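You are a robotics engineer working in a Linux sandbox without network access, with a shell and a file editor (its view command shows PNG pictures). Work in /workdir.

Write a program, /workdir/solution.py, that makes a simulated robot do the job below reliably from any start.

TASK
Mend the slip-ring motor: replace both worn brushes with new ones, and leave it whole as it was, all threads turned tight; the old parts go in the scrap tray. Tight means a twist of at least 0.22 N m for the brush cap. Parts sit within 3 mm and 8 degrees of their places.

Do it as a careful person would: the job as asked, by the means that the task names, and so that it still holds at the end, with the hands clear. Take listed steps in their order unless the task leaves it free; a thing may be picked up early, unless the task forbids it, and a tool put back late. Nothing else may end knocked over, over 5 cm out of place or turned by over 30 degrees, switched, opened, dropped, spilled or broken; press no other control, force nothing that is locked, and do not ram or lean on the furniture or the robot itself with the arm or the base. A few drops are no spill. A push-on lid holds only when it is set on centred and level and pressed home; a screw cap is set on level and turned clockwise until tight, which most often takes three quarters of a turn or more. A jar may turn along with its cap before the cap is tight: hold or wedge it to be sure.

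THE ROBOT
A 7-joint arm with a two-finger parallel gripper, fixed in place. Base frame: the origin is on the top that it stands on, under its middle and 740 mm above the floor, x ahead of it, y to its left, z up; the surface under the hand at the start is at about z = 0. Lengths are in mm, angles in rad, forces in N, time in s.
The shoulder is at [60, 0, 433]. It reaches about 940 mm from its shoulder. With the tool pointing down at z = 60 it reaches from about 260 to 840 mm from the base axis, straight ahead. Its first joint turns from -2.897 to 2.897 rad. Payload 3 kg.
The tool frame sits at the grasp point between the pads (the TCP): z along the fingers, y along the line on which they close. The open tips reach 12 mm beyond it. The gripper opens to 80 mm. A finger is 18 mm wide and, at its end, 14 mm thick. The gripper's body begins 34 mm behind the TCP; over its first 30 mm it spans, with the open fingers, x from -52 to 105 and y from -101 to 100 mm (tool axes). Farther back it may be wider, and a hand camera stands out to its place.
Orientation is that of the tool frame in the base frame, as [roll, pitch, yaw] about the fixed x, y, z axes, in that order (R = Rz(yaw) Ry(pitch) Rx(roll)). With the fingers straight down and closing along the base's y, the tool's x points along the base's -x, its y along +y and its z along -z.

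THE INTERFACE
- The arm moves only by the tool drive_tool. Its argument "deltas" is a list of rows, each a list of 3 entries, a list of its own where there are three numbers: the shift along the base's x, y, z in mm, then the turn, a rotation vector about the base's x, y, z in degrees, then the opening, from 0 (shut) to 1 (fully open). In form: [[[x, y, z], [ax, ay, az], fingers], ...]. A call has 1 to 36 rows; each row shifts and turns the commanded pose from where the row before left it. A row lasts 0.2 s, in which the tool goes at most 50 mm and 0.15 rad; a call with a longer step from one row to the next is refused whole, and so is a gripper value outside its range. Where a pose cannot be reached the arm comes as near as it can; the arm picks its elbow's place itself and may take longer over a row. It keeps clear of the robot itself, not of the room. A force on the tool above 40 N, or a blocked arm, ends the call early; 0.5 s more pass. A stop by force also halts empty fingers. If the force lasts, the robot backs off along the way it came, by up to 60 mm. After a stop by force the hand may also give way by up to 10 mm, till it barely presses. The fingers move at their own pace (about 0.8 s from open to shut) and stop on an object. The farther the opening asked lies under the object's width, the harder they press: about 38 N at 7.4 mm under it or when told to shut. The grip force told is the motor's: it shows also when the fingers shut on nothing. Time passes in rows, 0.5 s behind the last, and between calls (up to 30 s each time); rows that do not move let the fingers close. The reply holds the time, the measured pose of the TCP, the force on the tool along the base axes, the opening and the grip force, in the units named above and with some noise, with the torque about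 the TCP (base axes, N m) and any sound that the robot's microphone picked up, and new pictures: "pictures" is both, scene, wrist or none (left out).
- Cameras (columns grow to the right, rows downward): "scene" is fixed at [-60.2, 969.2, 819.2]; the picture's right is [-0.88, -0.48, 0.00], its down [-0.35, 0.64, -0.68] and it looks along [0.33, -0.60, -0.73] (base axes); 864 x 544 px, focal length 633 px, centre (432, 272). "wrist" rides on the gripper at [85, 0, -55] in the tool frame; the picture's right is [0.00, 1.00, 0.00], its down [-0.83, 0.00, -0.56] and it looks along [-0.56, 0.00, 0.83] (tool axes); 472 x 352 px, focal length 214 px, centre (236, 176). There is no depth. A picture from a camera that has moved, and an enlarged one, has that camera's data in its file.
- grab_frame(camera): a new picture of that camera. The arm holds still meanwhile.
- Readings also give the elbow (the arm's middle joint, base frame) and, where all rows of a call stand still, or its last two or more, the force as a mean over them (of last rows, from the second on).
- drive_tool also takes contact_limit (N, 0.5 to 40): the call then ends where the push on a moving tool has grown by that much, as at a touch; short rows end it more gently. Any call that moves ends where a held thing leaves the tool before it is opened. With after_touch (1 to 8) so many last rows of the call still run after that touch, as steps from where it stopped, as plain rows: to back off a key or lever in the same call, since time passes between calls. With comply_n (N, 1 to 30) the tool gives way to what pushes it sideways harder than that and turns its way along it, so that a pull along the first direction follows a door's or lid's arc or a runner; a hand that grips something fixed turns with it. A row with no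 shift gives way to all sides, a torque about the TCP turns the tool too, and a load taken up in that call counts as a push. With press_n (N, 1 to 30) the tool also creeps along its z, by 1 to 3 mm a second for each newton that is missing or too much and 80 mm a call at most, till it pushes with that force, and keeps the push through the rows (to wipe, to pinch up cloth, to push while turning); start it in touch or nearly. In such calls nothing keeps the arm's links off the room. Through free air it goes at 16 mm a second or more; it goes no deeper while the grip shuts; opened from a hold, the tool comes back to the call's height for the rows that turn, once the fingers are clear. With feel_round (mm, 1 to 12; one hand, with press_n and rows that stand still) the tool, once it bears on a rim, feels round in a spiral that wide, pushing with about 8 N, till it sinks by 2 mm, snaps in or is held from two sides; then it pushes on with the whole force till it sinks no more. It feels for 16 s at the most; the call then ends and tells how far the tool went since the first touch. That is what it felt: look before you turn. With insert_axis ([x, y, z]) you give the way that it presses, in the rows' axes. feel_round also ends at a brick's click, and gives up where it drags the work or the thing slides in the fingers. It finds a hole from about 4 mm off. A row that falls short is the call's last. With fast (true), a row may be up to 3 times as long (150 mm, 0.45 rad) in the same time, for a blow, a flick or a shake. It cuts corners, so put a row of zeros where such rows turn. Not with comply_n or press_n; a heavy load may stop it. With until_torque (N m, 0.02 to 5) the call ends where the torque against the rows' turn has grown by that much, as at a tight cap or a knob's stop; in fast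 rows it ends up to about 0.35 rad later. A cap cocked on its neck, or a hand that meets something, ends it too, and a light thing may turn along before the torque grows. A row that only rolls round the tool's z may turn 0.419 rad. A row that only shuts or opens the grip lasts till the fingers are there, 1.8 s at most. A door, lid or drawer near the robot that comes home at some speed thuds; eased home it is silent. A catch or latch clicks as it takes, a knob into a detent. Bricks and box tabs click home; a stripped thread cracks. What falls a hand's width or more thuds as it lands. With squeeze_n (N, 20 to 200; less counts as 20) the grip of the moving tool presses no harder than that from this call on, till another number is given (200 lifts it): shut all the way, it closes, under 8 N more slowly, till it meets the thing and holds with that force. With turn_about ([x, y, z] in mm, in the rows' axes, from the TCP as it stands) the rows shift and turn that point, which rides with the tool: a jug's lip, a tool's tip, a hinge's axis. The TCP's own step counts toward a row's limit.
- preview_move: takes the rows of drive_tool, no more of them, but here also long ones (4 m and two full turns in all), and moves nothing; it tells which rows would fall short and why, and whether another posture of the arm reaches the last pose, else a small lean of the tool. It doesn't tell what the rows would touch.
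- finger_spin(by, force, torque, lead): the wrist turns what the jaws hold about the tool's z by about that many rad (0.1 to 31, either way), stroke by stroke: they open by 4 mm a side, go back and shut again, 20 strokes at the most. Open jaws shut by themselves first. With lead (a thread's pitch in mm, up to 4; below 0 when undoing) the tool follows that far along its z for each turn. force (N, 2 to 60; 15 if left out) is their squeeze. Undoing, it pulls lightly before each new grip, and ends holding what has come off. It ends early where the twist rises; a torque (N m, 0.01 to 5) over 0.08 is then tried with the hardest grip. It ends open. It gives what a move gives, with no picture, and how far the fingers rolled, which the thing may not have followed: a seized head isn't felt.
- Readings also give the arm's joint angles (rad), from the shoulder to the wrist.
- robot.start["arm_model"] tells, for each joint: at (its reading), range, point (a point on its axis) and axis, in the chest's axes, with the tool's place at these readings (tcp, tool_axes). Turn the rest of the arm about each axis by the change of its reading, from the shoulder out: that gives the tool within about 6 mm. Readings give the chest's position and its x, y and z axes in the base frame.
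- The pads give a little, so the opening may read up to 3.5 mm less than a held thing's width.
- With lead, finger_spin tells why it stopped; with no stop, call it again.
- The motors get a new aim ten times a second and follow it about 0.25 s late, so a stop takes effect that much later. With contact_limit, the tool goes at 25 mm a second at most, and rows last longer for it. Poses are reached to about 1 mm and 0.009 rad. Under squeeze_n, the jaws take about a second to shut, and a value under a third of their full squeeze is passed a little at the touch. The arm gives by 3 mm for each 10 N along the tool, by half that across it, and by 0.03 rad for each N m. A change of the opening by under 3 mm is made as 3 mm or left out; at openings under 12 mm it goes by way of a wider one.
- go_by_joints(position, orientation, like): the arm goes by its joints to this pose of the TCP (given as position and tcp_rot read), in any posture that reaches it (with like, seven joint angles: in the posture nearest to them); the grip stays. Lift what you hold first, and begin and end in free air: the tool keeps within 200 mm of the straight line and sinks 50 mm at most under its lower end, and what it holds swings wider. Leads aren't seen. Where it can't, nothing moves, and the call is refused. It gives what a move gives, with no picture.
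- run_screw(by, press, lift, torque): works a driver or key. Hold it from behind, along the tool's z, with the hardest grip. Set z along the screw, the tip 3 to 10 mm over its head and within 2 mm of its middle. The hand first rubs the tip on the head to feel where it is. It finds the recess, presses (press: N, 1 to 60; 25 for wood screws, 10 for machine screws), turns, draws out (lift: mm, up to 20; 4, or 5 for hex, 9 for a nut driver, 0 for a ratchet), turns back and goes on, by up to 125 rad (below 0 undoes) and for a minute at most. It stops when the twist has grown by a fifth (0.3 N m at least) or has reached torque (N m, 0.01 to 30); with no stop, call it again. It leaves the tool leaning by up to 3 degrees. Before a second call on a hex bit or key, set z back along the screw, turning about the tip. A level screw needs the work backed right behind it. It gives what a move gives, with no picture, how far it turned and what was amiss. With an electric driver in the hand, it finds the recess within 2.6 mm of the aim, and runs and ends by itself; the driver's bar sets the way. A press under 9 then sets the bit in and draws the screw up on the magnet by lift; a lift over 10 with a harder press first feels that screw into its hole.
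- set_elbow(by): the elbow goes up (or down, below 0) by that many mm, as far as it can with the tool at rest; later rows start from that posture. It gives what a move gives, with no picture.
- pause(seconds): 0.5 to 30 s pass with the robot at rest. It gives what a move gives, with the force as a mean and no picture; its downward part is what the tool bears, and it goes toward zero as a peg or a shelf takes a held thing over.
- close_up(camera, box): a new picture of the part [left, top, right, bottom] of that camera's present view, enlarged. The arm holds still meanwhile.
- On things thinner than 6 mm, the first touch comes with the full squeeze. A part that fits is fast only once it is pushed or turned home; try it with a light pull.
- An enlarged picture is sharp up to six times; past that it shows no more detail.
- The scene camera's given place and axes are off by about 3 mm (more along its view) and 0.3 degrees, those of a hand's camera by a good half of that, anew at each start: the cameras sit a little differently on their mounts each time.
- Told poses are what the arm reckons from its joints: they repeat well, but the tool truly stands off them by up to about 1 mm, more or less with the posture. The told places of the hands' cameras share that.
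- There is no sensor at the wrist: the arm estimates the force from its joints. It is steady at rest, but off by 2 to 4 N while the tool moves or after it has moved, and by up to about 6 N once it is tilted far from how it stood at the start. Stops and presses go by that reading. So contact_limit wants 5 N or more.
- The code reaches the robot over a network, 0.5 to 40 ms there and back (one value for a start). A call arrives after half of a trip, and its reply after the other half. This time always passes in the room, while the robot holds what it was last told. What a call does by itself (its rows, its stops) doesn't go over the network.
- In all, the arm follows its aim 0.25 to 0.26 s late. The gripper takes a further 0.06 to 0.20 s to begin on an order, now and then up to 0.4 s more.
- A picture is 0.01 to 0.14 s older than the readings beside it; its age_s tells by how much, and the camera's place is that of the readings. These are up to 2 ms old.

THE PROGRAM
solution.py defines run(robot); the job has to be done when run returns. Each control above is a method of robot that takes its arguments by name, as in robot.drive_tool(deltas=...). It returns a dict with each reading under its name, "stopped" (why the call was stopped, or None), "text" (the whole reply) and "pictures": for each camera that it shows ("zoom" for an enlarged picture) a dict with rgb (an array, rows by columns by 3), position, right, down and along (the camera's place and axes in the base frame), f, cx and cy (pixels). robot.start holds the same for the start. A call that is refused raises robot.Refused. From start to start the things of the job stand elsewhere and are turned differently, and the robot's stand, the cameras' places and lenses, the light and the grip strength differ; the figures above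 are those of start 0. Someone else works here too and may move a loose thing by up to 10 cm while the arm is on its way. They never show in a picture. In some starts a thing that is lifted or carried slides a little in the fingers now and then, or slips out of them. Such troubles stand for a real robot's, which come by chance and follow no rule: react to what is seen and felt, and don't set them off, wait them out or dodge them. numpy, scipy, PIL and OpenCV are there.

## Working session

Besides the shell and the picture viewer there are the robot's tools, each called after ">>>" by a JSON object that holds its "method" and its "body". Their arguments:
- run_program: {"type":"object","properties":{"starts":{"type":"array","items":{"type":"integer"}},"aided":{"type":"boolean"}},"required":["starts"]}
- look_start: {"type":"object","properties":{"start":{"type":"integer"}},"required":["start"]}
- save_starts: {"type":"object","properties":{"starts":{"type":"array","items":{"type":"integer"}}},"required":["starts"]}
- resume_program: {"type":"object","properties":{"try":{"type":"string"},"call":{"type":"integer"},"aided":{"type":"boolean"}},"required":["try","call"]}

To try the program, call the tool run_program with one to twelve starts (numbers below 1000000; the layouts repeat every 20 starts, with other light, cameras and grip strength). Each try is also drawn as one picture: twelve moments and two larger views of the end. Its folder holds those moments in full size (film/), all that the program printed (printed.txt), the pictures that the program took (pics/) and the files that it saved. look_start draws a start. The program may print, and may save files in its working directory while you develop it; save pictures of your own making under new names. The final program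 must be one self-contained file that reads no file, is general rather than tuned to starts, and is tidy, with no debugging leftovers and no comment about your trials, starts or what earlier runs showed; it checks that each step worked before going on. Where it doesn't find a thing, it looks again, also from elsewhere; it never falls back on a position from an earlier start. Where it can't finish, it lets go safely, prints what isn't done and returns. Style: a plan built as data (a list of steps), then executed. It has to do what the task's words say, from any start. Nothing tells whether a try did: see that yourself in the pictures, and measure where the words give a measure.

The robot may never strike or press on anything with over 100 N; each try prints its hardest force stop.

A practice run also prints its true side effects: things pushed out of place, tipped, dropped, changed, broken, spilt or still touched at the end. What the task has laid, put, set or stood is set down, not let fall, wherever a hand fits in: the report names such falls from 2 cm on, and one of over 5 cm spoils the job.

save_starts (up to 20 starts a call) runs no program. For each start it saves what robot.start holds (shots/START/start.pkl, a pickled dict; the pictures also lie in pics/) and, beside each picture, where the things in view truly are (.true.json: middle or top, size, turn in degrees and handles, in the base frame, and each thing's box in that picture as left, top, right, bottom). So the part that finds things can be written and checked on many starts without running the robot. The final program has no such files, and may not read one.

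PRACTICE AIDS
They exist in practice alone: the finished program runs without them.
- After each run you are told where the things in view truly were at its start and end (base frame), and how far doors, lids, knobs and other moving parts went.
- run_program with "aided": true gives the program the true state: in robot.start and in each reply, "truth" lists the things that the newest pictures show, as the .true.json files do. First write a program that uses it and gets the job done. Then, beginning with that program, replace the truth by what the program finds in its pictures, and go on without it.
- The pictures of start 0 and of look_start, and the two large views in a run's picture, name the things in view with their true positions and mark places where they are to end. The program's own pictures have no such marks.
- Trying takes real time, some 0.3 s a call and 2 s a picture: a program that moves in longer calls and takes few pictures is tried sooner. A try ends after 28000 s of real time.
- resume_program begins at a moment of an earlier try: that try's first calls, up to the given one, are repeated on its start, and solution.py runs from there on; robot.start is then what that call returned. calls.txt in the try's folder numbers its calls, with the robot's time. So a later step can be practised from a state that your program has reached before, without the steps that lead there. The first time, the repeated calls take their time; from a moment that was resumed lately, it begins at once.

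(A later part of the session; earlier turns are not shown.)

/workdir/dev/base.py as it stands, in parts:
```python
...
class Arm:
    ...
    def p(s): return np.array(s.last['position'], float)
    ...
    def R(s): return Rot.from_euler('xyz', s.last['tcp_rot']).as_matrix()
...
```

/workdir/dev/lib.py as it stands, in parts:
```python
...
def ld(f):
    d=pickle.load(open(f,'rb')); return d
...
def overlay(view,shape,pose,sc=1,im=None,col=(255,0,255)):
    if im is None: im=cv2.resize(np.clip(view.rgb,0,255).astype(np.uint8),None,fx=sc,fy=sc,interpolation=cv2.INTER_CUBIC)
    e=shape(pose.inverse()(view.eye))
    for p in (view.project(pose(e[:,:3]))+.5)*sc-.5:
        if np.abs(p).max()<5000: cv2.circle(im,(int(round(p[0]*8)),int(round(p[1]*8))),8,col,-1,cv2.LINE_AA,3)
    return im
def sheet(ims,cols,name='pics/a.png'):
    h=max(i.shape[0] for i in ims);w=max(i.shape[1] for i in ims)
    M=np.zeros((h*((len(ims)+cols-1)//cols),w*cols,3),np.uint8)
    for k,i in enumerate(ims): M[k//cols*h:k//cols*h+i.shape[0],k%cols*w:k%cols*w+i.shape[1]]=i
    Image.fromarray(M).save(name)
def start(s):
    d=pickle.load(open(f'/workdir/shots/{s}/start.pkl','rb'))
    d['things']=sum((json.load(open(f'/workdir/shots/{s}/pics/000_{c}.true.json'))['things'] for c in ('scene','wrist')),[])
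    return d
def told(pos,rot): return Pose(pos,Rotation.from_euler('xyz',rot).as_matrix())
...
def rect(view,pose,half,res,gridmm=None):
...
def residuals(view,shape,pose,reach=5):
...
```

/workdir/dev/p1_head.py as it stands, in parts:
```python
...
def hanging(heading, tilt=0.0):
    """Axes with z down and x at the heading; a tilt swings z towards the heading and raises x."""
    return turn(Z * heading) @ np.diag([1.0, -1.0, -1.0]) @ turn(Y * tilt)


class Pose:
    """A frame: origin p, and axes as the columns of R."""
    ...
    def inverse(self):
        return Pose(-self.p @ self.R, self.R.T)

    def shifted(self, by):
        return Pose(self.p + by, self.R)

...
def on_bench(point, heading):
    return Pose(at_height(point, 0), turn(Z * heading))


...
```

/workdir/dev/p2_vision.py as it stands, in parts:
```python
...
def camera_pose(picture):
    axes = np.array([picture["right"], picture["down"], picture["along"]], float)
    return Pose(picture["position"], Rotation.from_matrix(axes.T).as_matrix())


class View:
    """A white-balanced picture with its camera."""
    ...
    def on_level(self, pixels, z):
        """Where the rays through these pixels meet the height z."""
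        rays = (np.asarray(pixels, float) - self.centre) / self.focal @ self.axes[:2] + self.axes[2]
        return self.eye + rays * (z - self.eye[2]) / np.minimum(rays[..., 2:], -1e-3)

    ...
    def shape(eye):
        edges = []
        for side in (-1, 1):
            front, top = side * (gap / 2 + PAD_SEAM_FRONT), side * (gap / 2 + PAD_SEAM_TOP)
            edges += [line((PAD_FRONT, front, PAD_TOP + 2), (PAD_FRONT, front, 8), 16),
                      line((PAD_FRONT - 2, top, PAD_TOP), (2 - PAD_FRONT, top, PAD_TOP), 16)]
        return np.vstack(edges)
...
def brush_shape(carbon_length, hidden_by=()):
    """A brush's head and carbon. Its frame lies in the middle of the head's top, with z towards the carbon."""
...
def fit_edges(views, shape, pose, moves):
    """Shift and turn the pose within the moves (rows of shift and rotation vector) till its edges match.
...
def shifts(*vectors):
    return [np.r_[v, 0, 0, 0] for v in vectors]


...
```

View /workdir/pics/a.png

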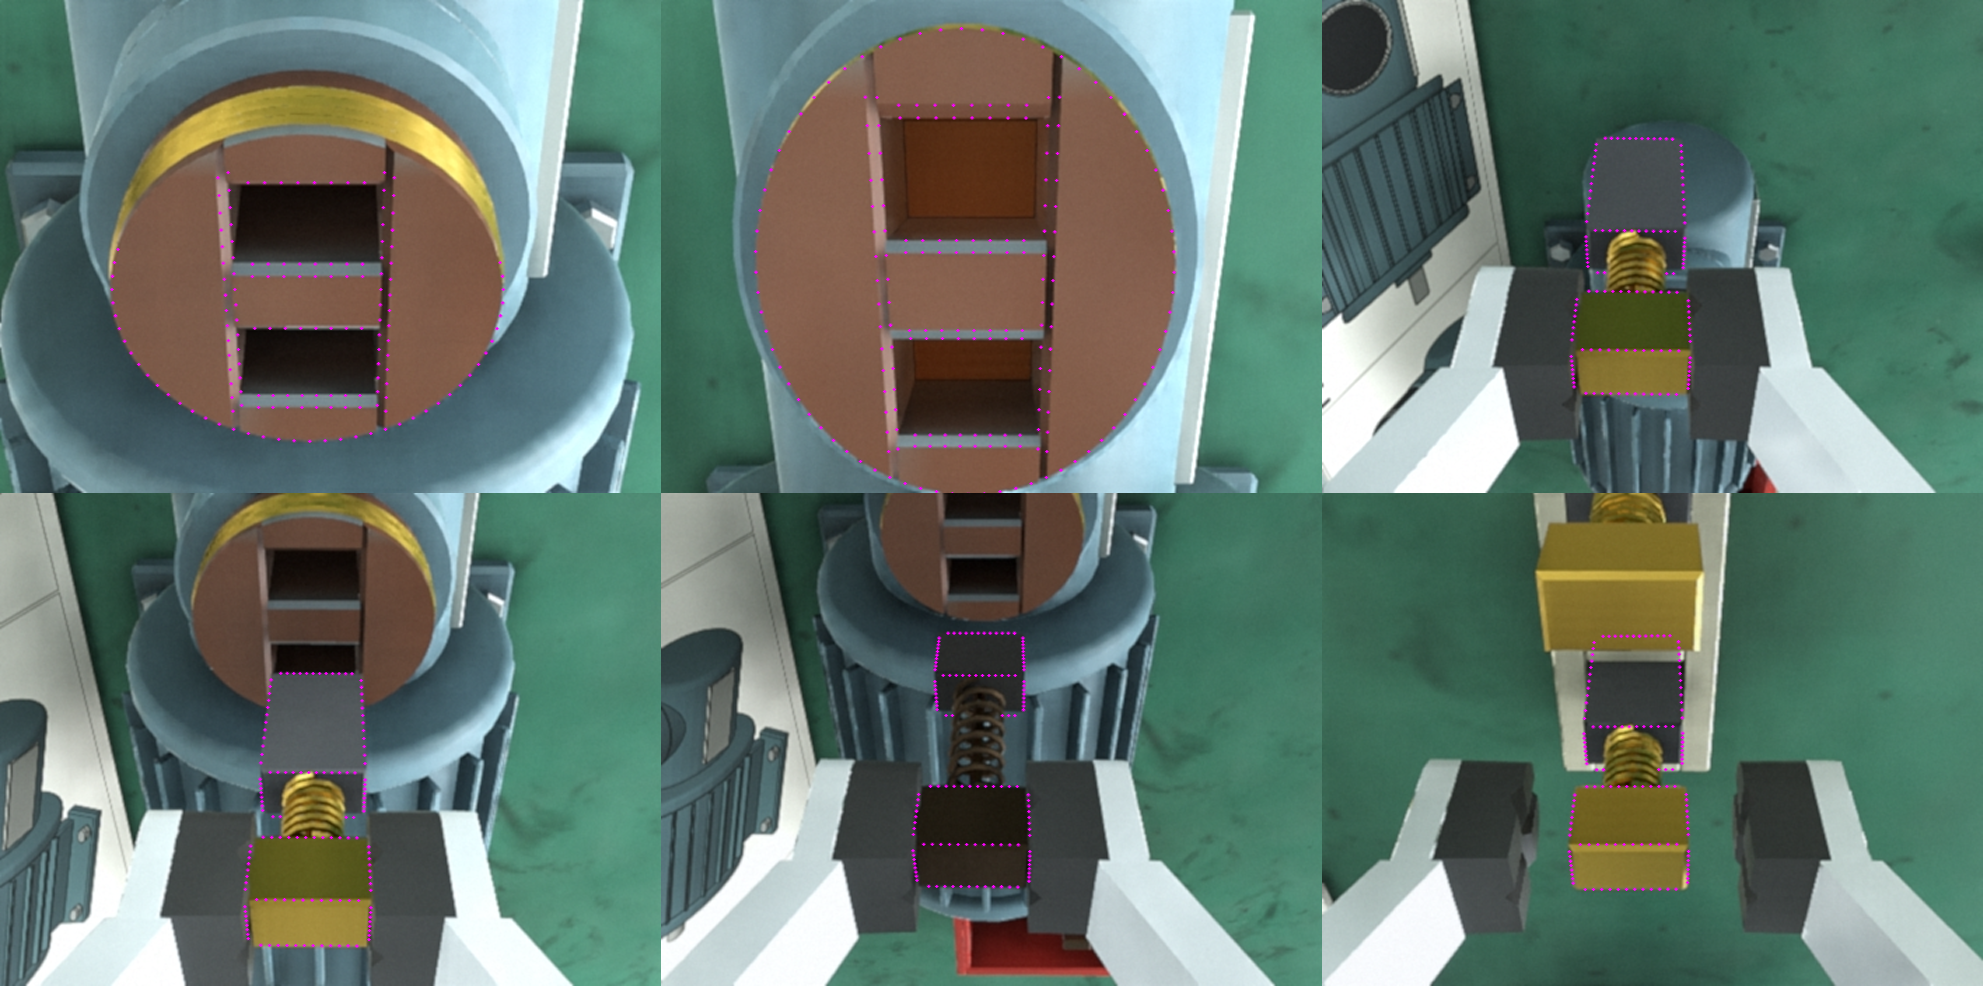

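```bash
cd /workdir; python3 - <<'EOF'
from PIL import Image
a=Image.open('runs/002_start0/w_brz.png'); b=Image.open('runs/007_start0/hovs.png'); c=Image.open('runs/008_start0/in.png'); d=Image.open('runs/007_start0/gn.png').crop((140,100,330,300)).resize((665,700),Image.BICUBIC)
M=Image.new('RGB',(1810,1410)); M.paste(a.resize((944,704),Image.BICUBIC),(0,0)); M.paste(b,(944,0)); M.paste(c.resize((944,704),Image.BICUBIC),(0,704)); M.paste(d,(944,704)); M.save('pics/a.png')
EOF
```

```text
(no output)
```

View /workdir/pics/a.png

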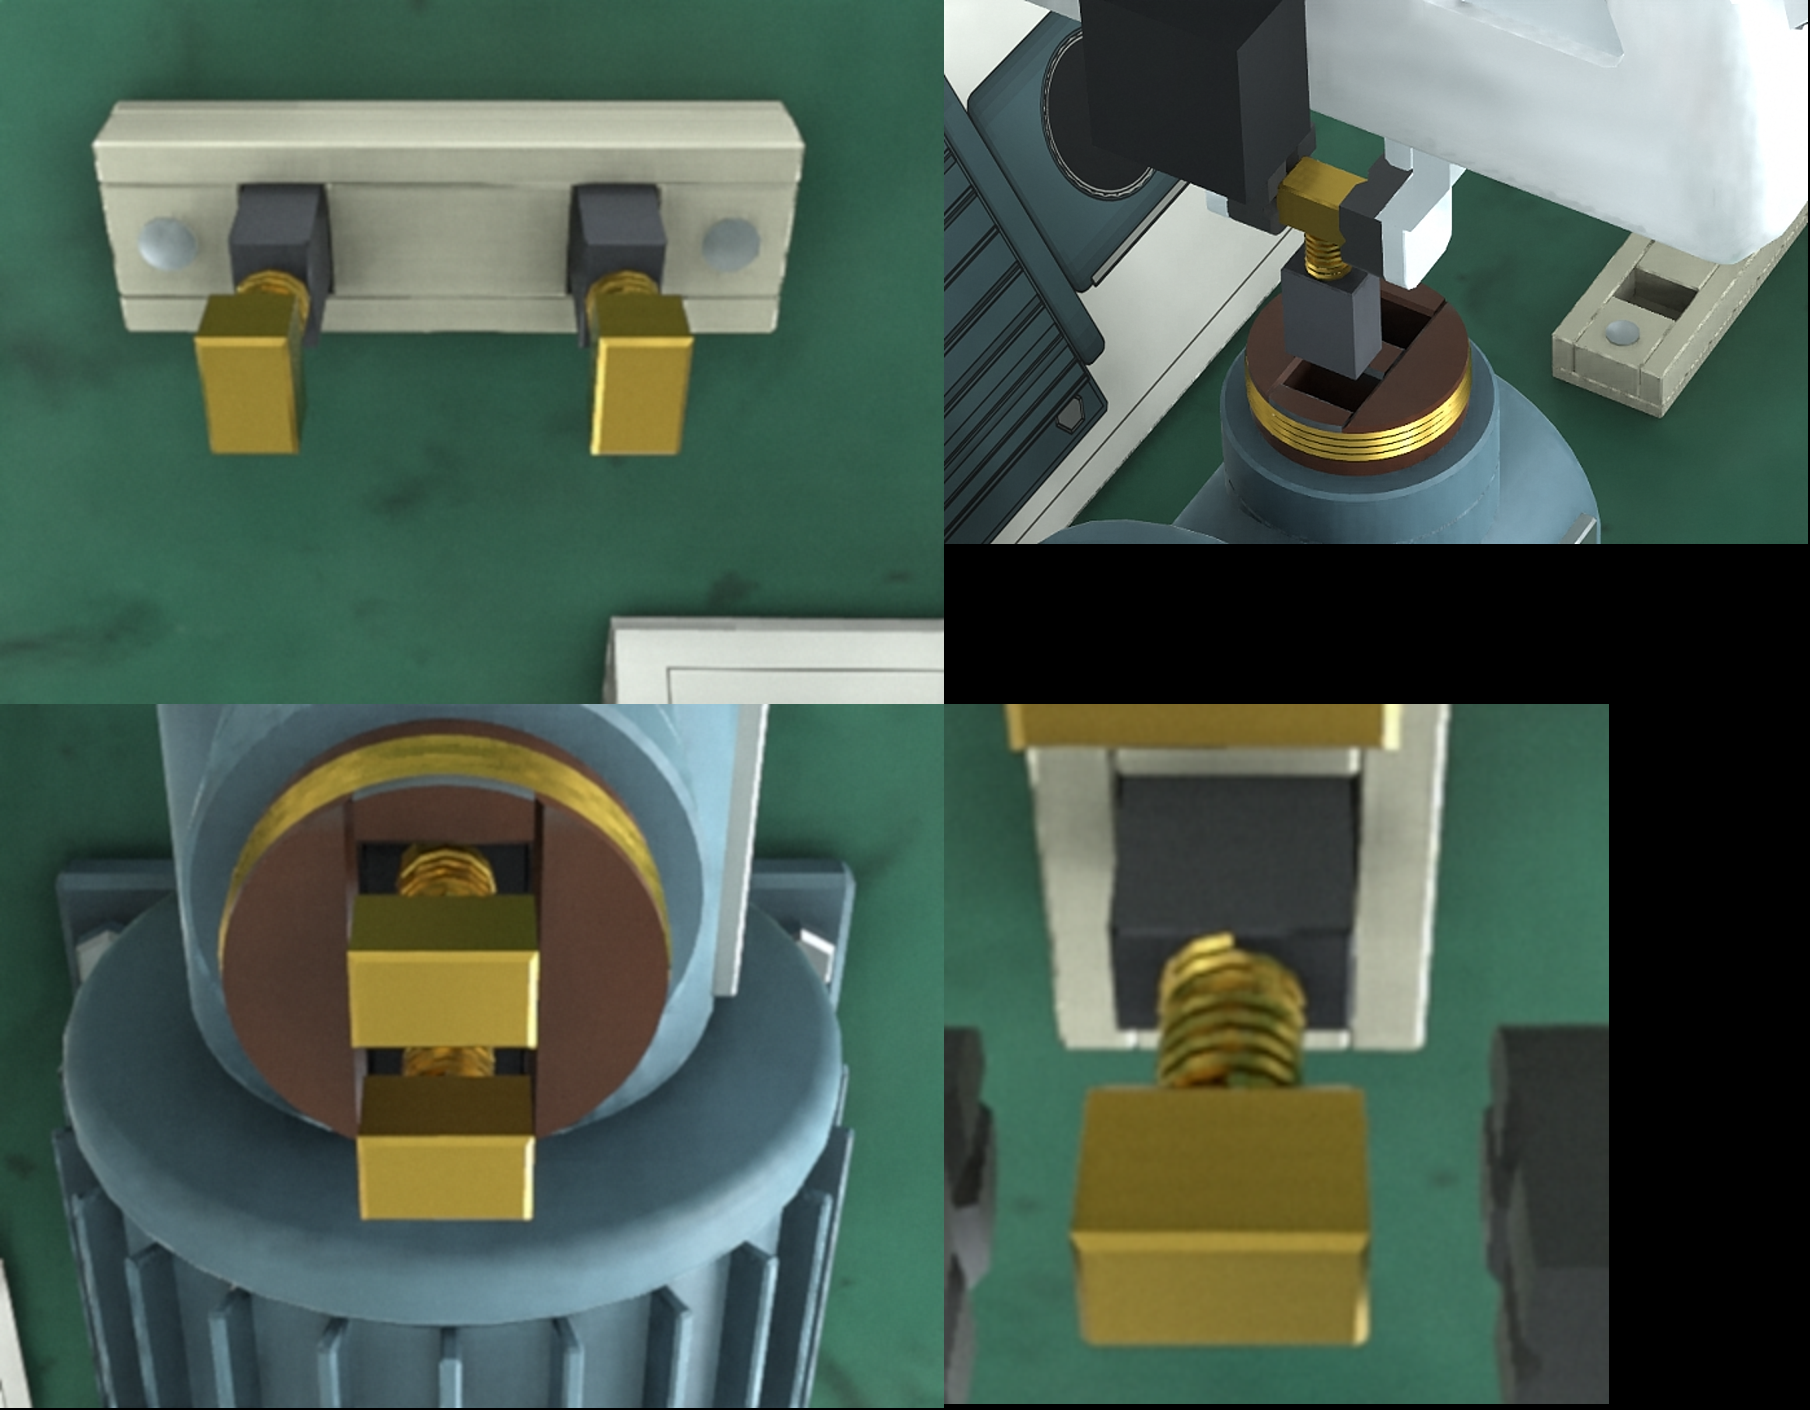

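```bash
cd /workdir; cat > dev/t9.py <<'EOF'
exec(open('dev/lib.py').read())
M=MOUNT.shifted(-np.array([1.6,-2.57,-1.95]))
def V(n):
    a=ld(f'runs/{n}.pkl'); T=told(a['pos'],a['rot']); return View(a['pic'],np.ones(3),T@M),T
gn,T=V('007_start0/gn'); wb,Tw=V('002_start0/w_brz'); ims=[]
sh=brush_shape(NEW_CARBON,[((-30,-30,36),(30,30,50))])
for y in (232,188):
    B=Pose([320,y,50],hanging(-np.pi/2))
    F,q=fit_edges([gn,wb],sh,B,shifts(2*X,2*Y,2*Z)); print(F.p,q)
    for v in (gn,wb): print('view'); residuals(v,sh,F,7); ims.append(overlay(v,sh,F,2))
    Ff=lambda o,R:F@Pose(o,np.array(R,float).T)
    if y==232: R=[rect(gn,Ff([5,0,18],[[0,0,1],[0,1,0],[-1,0,0]]),20,.05,1),rect(gn,Ff([0,0,22],[[1,0,0],[0,1,0],[0,0,1]]),20,.05,1)]
sheet(ims[:2]+R,2)
EOF
python3 dev/t9.py
```

```text
[319.49 231.83  50.43] 0.7909836065573771
view
   ('*', -8.0, 0.4) 8 str 0.78 px  0.18 mm: y-0.04
   ('*', 8.0, 0.4) 8 str 0.79 px  0.55 mm: y-0.10
   (-5.0, '*', 0.4) 12 str 0.82 px -1.56 mm: x-0.55 z-0.32
   (5.0, '*', 0.4) 12 str 0.75 px  0.21 mm: x+0.06 z+0.04
   (5.0, '*', 10.0) 12 str 0.78 px -1.03 mm: x-0.32 z-0.25
   (5.0, -8.0, '*') 15 str 0.81 px  0.16 mm: y-0.03
   (5.0, 8.0, '*') 15 str 0.81 px  0.22 mm: y-0.05
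   ('*', -8.0, 22.0) 8 str 0.86 px -0.40 mm: y+0.09
   ('*', 8.0, 22.0) 8 str 0.81 px  0.93 mm: y-0.21
   (-5.0, '*', 22.0) 4 str 0.88 px  0.48 mm: x+0.17 z+0.14
   (5.0, '*', 22.0) 12 str 0.65 px -2.80 mm: x-0.89 z-0.83
view
   ('*', -8.0, 0.4) 8 str 0.85 px -1.81 mm: y+0.53 z+0.66
   ('*', 8.0, 0.4) 8 str 0.86 px -2.42 mm: y+0.63 z+0.94
   ('*', 8.0, 10.0) 8 str 0.70 px -1.53 mm: y+0.41 z+0.67
   (-5.0, '*', 0.4) 12 str 0.82 px  0.27 mm: x+0.06
   (5.0, '*', 0.4) 12 str 0.89 px  0.77 mm: x+0.17
   (5.0, '*', 10.0) 12 str 0.87 px -4.04 mm: x-0.96
   (-5.0, 8.0, '*') 15 str 0.79 px -0.16 mm: x-0.04
   (5.0, -8.0, '*') 15 str 0.88 px -0.87 mm: x-0.22
   (5.0, 8.0, '*') 15 str 0.81 px  4.48 mm: x+1.07
   ('*', 8.0, 22.0) 8 str 0.69 px  0.34 mm: y-0.09 z-0.17
   (-5.0, '*', 22.0) 5 str 0.81 px  0.67 mm: x+0.17
   (5.0, '*', 22.0) 12 str 0.75 px -1.15 mm: x-0.29
[319.49 188.05  50.46] 0.7707317073170732
view
   ('*', -8.0, 0.4) 8 str 0.87 px  0.65 mm: y-0.09 z-0.43
   ('*', 8.0, 0.4) 8 str 0.83 px  4.78 mm: y-0.67
   (-5.0, '*', 0.4) 12 str 0.76 px -0.06 mm: x-0.01 z-0.01
   (5.0, '*', 0.4) 12 str 0.77 px -0.42 mm: x-0.07 z-0.10
   (5.0, '*', 10.0) 12 str 0.74 px -1.45 mm: x-0.25 z-0.44
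   (5.0, -8.0, '*') 8 str 0.82 px  1.33 mm: x+0.61 y-0.19
   (5.0, 8.0, '*') 8 str 0.78 px  0.66 mm: y-0.09
   ('*', -8.0, 22.0) 3 str 0.84 px -0.44 mm: y+0.08
   ('*', 8.0, 22.0) 3 str 0.75 px  2.28 mm: y-0.40
view
   ('*', -8.0, 0.4) 8 str 0.84 px -2.22 mm: y+0.66 z+0.81
   ('*', 8.0, 0.4) 8 str 0.85 px -2.63 mm: y+0.68 z+1.03
   ('*', 8.0, 10.0) 8 str 0.74 px -1.80 mm: y+0.48 z+0.79
   (-5.0, '*', 0.4) 12 str 0.79 px -0.28 mm: x-0.06
   (-5.0, '*', 10.0) 12 str 0.79 px  6.68 mm: x+1.58
   (5.0, '*', 0.4) 12 str 0.81 px -0.22 mm: x-0.05
   (-5.0, -8.0, '*') 15 str 0.78 px  1.31 mm: x+0.33
   (-5.0, 8.0, '*') 15 str 0.77 px -6.73 mm: x-1.63
   (5.0, 8.0, '*') 15 str 0.78 px  0.65 mm: x+0.16 y+0.41
   ('*', -8.0, 22.0) 1 str 0.55 px -2.52 mm: y+0.79 z+1.16
   ('*', 8.0, 22.0) 8 str 0.63 px -0.08 mm: y+0.02 z+0.04
   (-5.0, '*', 22.0) 12 str 0.79 px  2.84 mm: x+0.72
   (5.0, '*', 22.0) 5 str 0.79 px -0.52 mm: x-0.13
```

View /workdir/pics/a.png

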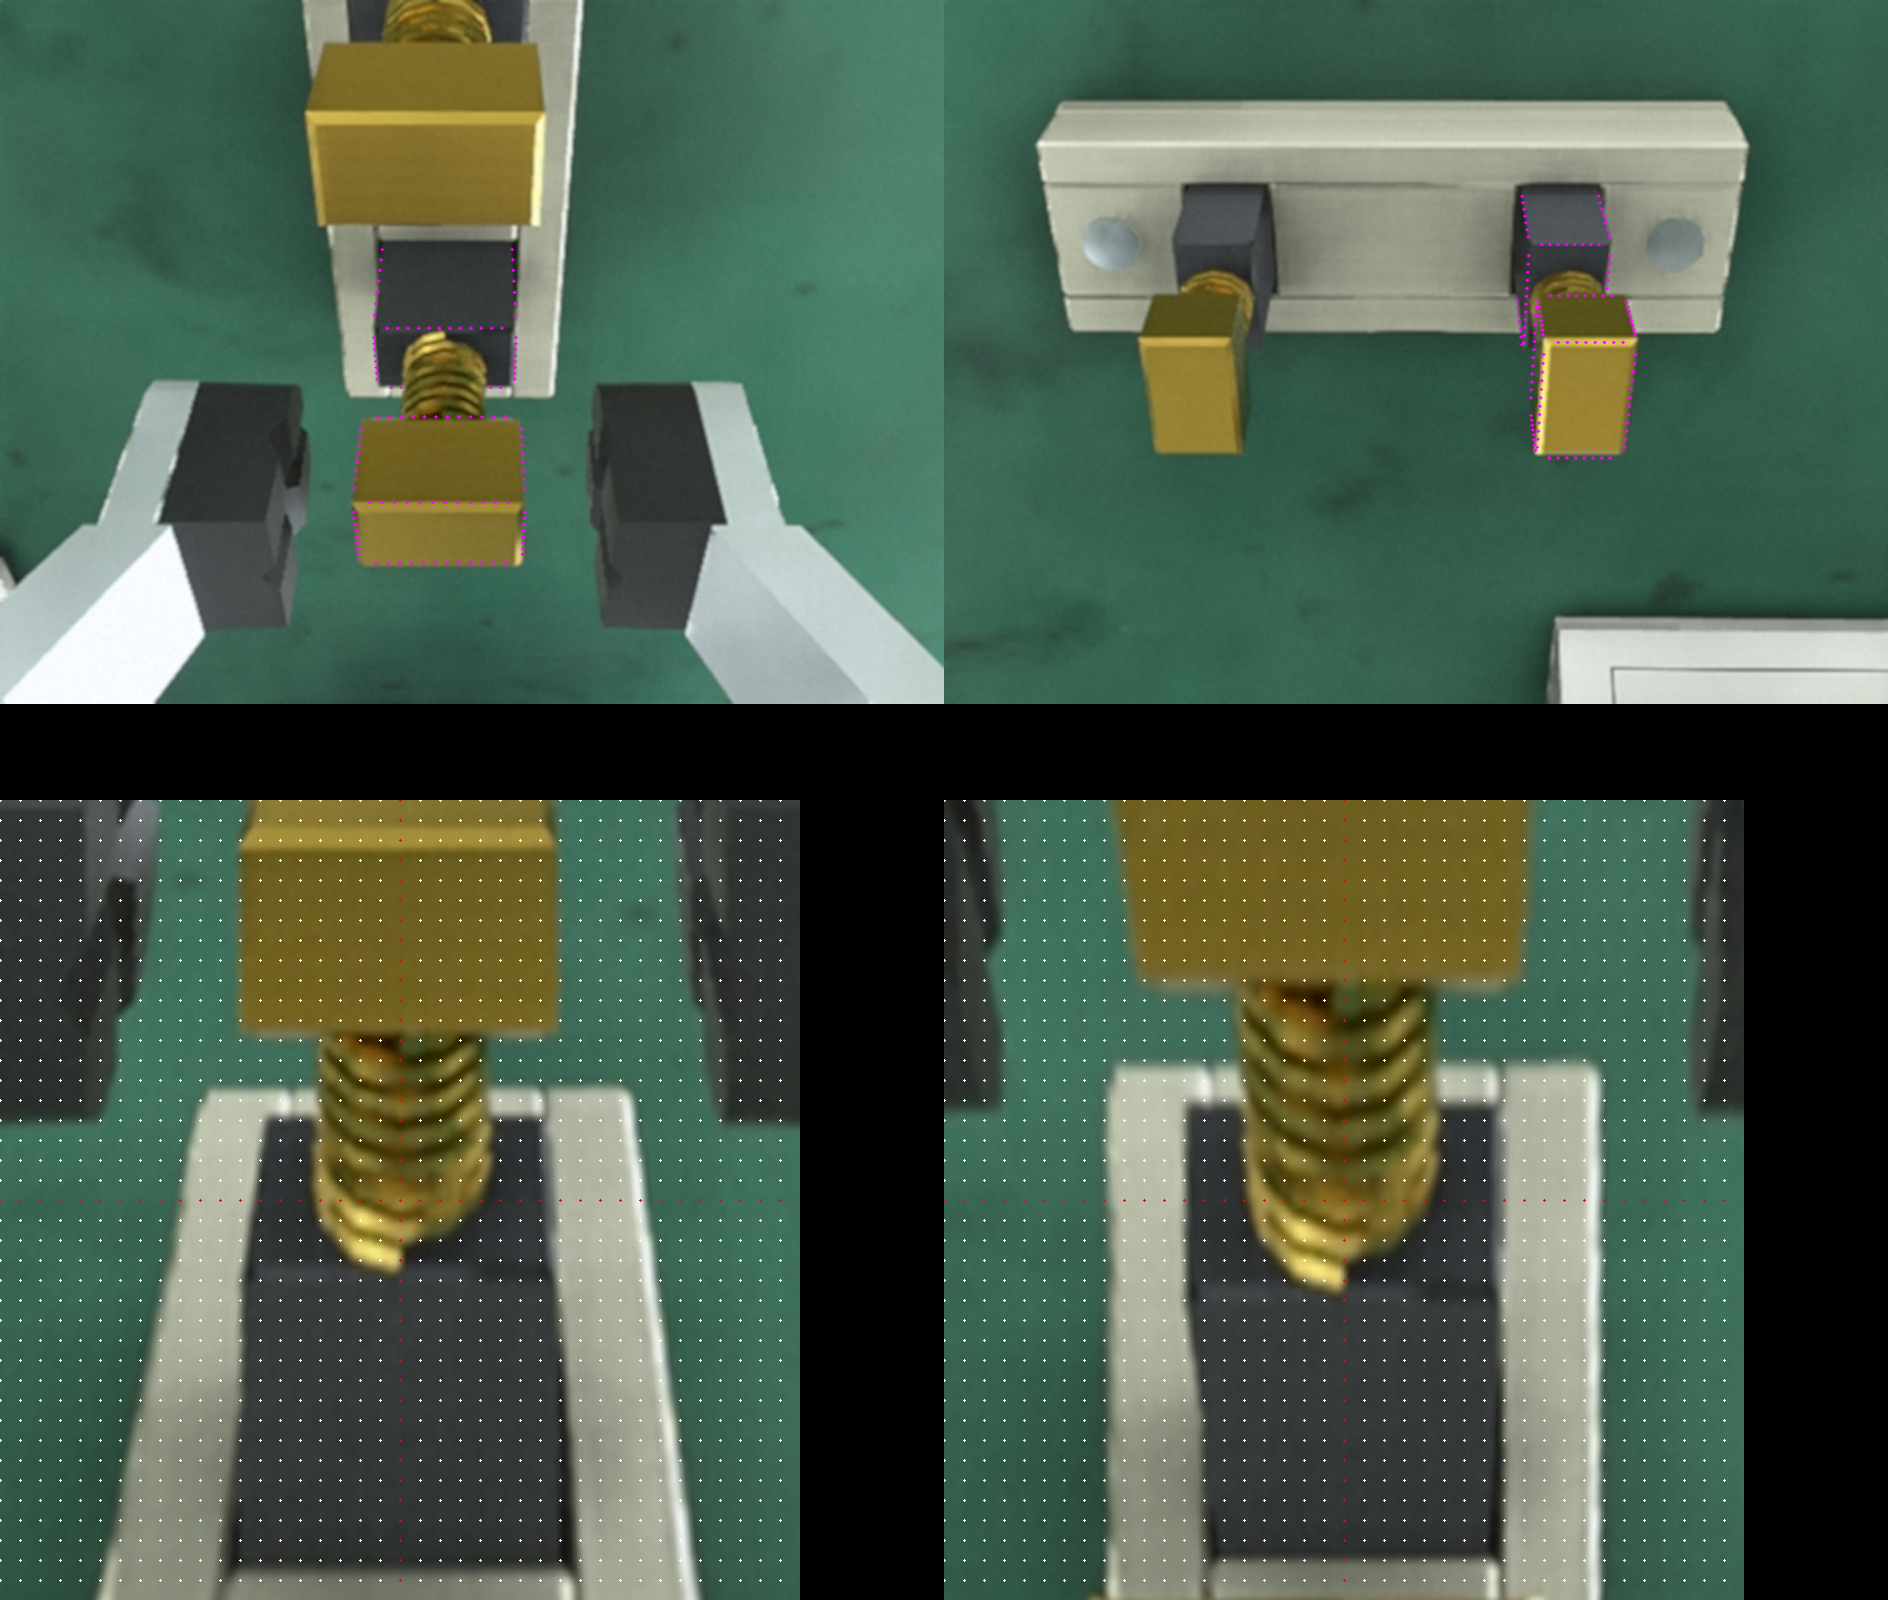

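```bash
cd /workdir; cat runs/011_start0/printed.txt runs/011_start1/printed.txt | cut -c1-160; grep -h -i "stopped\|strokes\|rolled\|heard\|sound" runs/0*/printed.txt | sed 's/.*\(stopped.*\)/\1/' | cut -c1-220 | sed 's/[0-9]\+/N/g' | sort | uniq -c; ls runs/011_start0; python3 - <<'EOF'
exec(open('dev/lib.py').read())
d=start(0); p=d['pictures']['scene']; v=View(p,np.ones(3),camera_pose(p))
for z in (100,): print(v.on_level([[545,235],[757,312],[607,130],[780,175]],z))
d=start(19); p=d['pictures']['scene']; v=View(p,np.ones(3),camera_pose(p)); print(v.on_level([[560,255],[650,165],[858,345]],100))
EOF
```

```text
free -0.02+-0.00
held -0.04+-0.08 38.1 53.2
15 -0.11+-0.03 -0.1 [-75.0] []
6 -0.06+-0.03 0.2 [-84.0] []
3 -0.16+-0.01 0.33 [-87.0] []
0 -0.03+-0.06 0.01 [-90.0] []
-3 -0.12+-0.11 0.03 [-93.0] []
-6 -0.28+-0.09 0.22 [-95.0] []
-9 0.11+-0.16 0.18 [-98.0] []
-12 0.10+-0.23 0.09 [-100.0] []
-15 0.02+-0.38 0.11 [-102.0] []
-18 0.14+-0.14 0.3 [-104.0] []
-21 0.08+-0.30 0.21 [-105.0] []
-26 0.25+-0.26 0.28 [-108.0] []
-36 0.20+-0.23 0.43 [-109.0] []
free 0.02+-0.00 [-109.0]
free -0.03+-0.00
held -0.01+-0.06 24.7 53.5
15 -0.05+-0.02 -0.1 [-75.0] []
6 -0.00+-0.03 -0.09 [-84.0] []
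3 -0.03+-0.02 0.22 [-87.0] []
0 -0.02+-0.05 0.29 [-89.0] []
-3 -0.06+-0.01 0.03 [-93.0] []
-6 0.13+-0.18 0.22 [-95.0] []
-9 0.10+-0.15 0.01 [-98.0] []
-12 0.17+-0.18 0.2 [-99.0] []
-15 0.35+-0.11 0.51 [-100.0] []
-18 0.32+-0.19 0.42 [-102.0] []
-21 0.32+-0.15 0.44 [-102.0] []
-26 0.14+-0.18 0.28 [-103.0] []
-36 0.18+-0.15 0.03 [-103.0] []
free 0.05+-0.00 [-103.0]
      3 N.N ['chest position: [-N.N, N.N, N.N]', 'chest axes: [[N.N, N.N, N.N], [N.N, N.N, N.N], [N.N, N.N, N.N]]', 'fingers rolled: N.N', 'strokes: N'] [N.N, N.N, N.N] [([N.N, N.N, N.N], -N.N)]
      5 fingers rolled: -N.N
      1 fingers rolled: N.N
      8 stopped in row N: the force on the tool changed by as much as was asked; the commanded pose now lies on the row's line, as far along as the tool got 
      2 stopped in row N: the force on the tool passed its limit at N N (the readings are from after the stop); the commanded pose is now the measured one
      2 stopped in row N: the force on the tool passed its limit at N N (the readings are from after the stop); the commanded pose is now the measured one 
      1 stopped in row N: the held thing left the tool; the commanded pose is now the measured one 
      4 stopped', 'text', 'clock', 'position', 'tcp_rot', 'contact_force', 'mean force', 'moment', 'finger_gap', 'grip_force', 'joint angles', 'elbow', 'chest position', 'chest axes', 'fingers rolled', 'strokes', 'truth', 'pictu
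      1 stopped: it has come off its thread and is still held
      1 stopped: the twist at the wrist rose to the torque asked for
      1 stopped: the twist at the wrist rose to the torque asked for'] [N.N, -N.N, -N.N] [([N.N, N.N, N.N], -N.N)]
      6 strokes: N
calls.txt
film
film.png
pics
printed.txt
solution.py
[[ 139.47  216.34  100.  ]
 [-194.87  219.94  100.  ]
 [ 144.22 -122.87  100.  ]
 [-176.04 -136.81  100.  ]]
[[ 135.45 -142.89  100.  ]
 [-234.11 -209.95  100.  ]
 [  53.1   232.58  100.  ]]
```

```bash
cd /workdir; python3 - <<'EOF'
exec(open('dev/lib.py').read())
o=[]
for s in range(100):
    d=start(s); p=d['pictures']['wrist']; T=told(d['position'],d['tcp_rot']); m=T.inverse()@camera_pose(p)
    o.append(np.r_[m.p,1000*Rotation.from_matrix(m.R@MOUNT.R.T).as_rotvec(),p['f'],p['cx'],p['cy'],p['rgb'].shape[:2],d['finger_gap'],d['position'][2],np.hypot(*d['position'][:2]),d['joint angles'][6]])
print(np.percentile(o,[0,50,100],axis=0))
for s in range(20):
    d=start(s); c=[t for t in d['things'] if t['name']=='brush cap'][0]; lf=[t for t in d['things'] if t['name']=='leaflet'][0]
    M=on_bench(c['centre'],np.radians(c['yaw']+180)); L=M.inverse()@on_bench(lf['centre'],np.radians(lf['yaw']))
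    print(s,'base',M.inverse()([0,0,0])[:2],'r cap/rack/tray',[round(np.hypot(*M(q)[:2])) for q in ([0,0,0],[-192,-10,0],[330,30,0])],'leaf corners',L([[-212,-96,0],[212,-96,0]])[:,:2].round().tolist())
EOF
```

```text
[[ 83.3   -1.57 -56.5   -2.6   -3.03  -3.8  213.9  236.   176.   352.   472.    79.9  329.7  378.36  -1.49]
 [ 85.4    0.29 -55.9    0.07  -0.1   -0.   213.9  236.   176.   352.   472.    80.   382.3  485.04   0.47]
 [ 86.62   1.77 -55.3    2.21   2.49   2.8  213.9  236.   176.   352.   472.    80.2  434.3  559.86   1.69]]
0 base [-380.  310.] r cap/rack/tray [490, 371, 763] leaf corners [[282.0, -100.0], [-142.0, -92.0]]Traceback (most recent call last):
  File "<stdin>", line 8, in <module>
IndexError: list index out of range
```

```bash
cd /workdir; python3 - <<'EOF'
exec(open('dev/lib.py').read())
for s in range(20):
  for k in range(s,100,20):
    d=start(k); c=[t for t in d['things'] if t['name']=='brush cap']; lf=[t for t in d['things'] if t['name']=='leaflet']
    if not(c and lf): continue
    c,lf=c[0],lf[0]
    M=on_bench(c['centre'],np.radians(c['yaw']+180)); L=M.inverse()@on_bench(lf['centre'],np.radians(lf['yaw']))
    print(k,'base',M.inverse()([0,0,0])[:2],'r cap/rack/tray',[round(np.hypot(*M(q)[:2])) for q in ([0,0,0],[-192,-10,0],[330,30,0])],'leaf corners',L([[-212,-96,0],[212,-96,0]])[:,:2].round().tolist()); break
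EOF
```

```text
0 base [-380.  310.] r cap/rack/tray [490, 371, 763] leaf corners [[282.0, -100.0], [-142.0, -92.0]]
81 base [-430.  360.] r cap/rack/tray [561, 440, 829] leaf corners [[213.0, -234.0], [-190.0, -103.0]]
43 base [-330.  360.] r cap/rack/tray [488, 395, 738] leaf corners [[191.0, -122.0], [-232.0, -159.0]]
4 base [-430.  260.] r cap/rack/tray [502, 360, 794] leaf corners [[355.0, -116.0], [-68.0, -79.0]]
5 base [-280.  360.] r cap/rack/tray [456, 380, 694] leaf corners [[177.0, -136.0], [-245.0, -181.0]]
6 base [-280.  360.] r cap/rack/tray [456, 380, 694] leaf corners [[164.0, -141.0], [-259.0, -178.0]]
7 base [-430.  260.] r cap/rack/tray [502, 360, 794] leaf corners [[215.0, -150.0], [-207.0, -195.0]]
28 base [-430.  310.] r cap/rack/tray [530, 399, 810] leaf corners [[342.0, -210.0], [-56.0, -65.0]]
29 base [-379.72  359.92] r cap/rack/tray [523, 415, 783] leaf corners [[225.0, -109.0], [-187.0, -211.0]]
30 base [-380.  310.] r cap/rack/tray [490, 371, 763] leaf corners [[259.0, -139.0], [-164.0, -169.0]]
31 base [-280.  360.] r cap/rack/tray [456, 380, 694] leaf corners [[313.0, -146.0], [-109.0, -101.0]]
12 base [-280.  310.] r cap/rack/tray [418, 332, 671] leaf corners [[317.0, -147.0], [-100.0, -74.0]]
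33 base [470.23 359.92] r cap/rack/tray [592, 759, 358] leaf corners [[92.0, -74.0], [-315.0, -191.0]]
14 base [-330.  360.] r cap/rack/tray [488, 395, 738] leaf corners [[137.0, -139.0], [-281.0, -205.0]]
35 base [-280.  360.] r cap/rack/tray [456, 380, 694] leaf corners [[98.0, -147.0], [-326.0, -139.0]]
16 base [-330.  260.] r cap/rack/tray [420, 303, 699] leaf corners [[116.0, -112.0], [-307.0, -82.0]]
17 base [-280.  360.] r cap/rack/tray [456, 380, 694] leaf corners [[164.0, -194.0], [-260.0, -180.0]]
18 base [-230.  310.] r cap/rack/tray [386, 322, 626] leaf corners [[272.0, -133.0], [-152.0, -141.0]]
19 base [-330.  260.] r cap/rack/tray [420, 303, 699] leaf corners [[285.0, -81.0], [-118.0, -212.0]]
```

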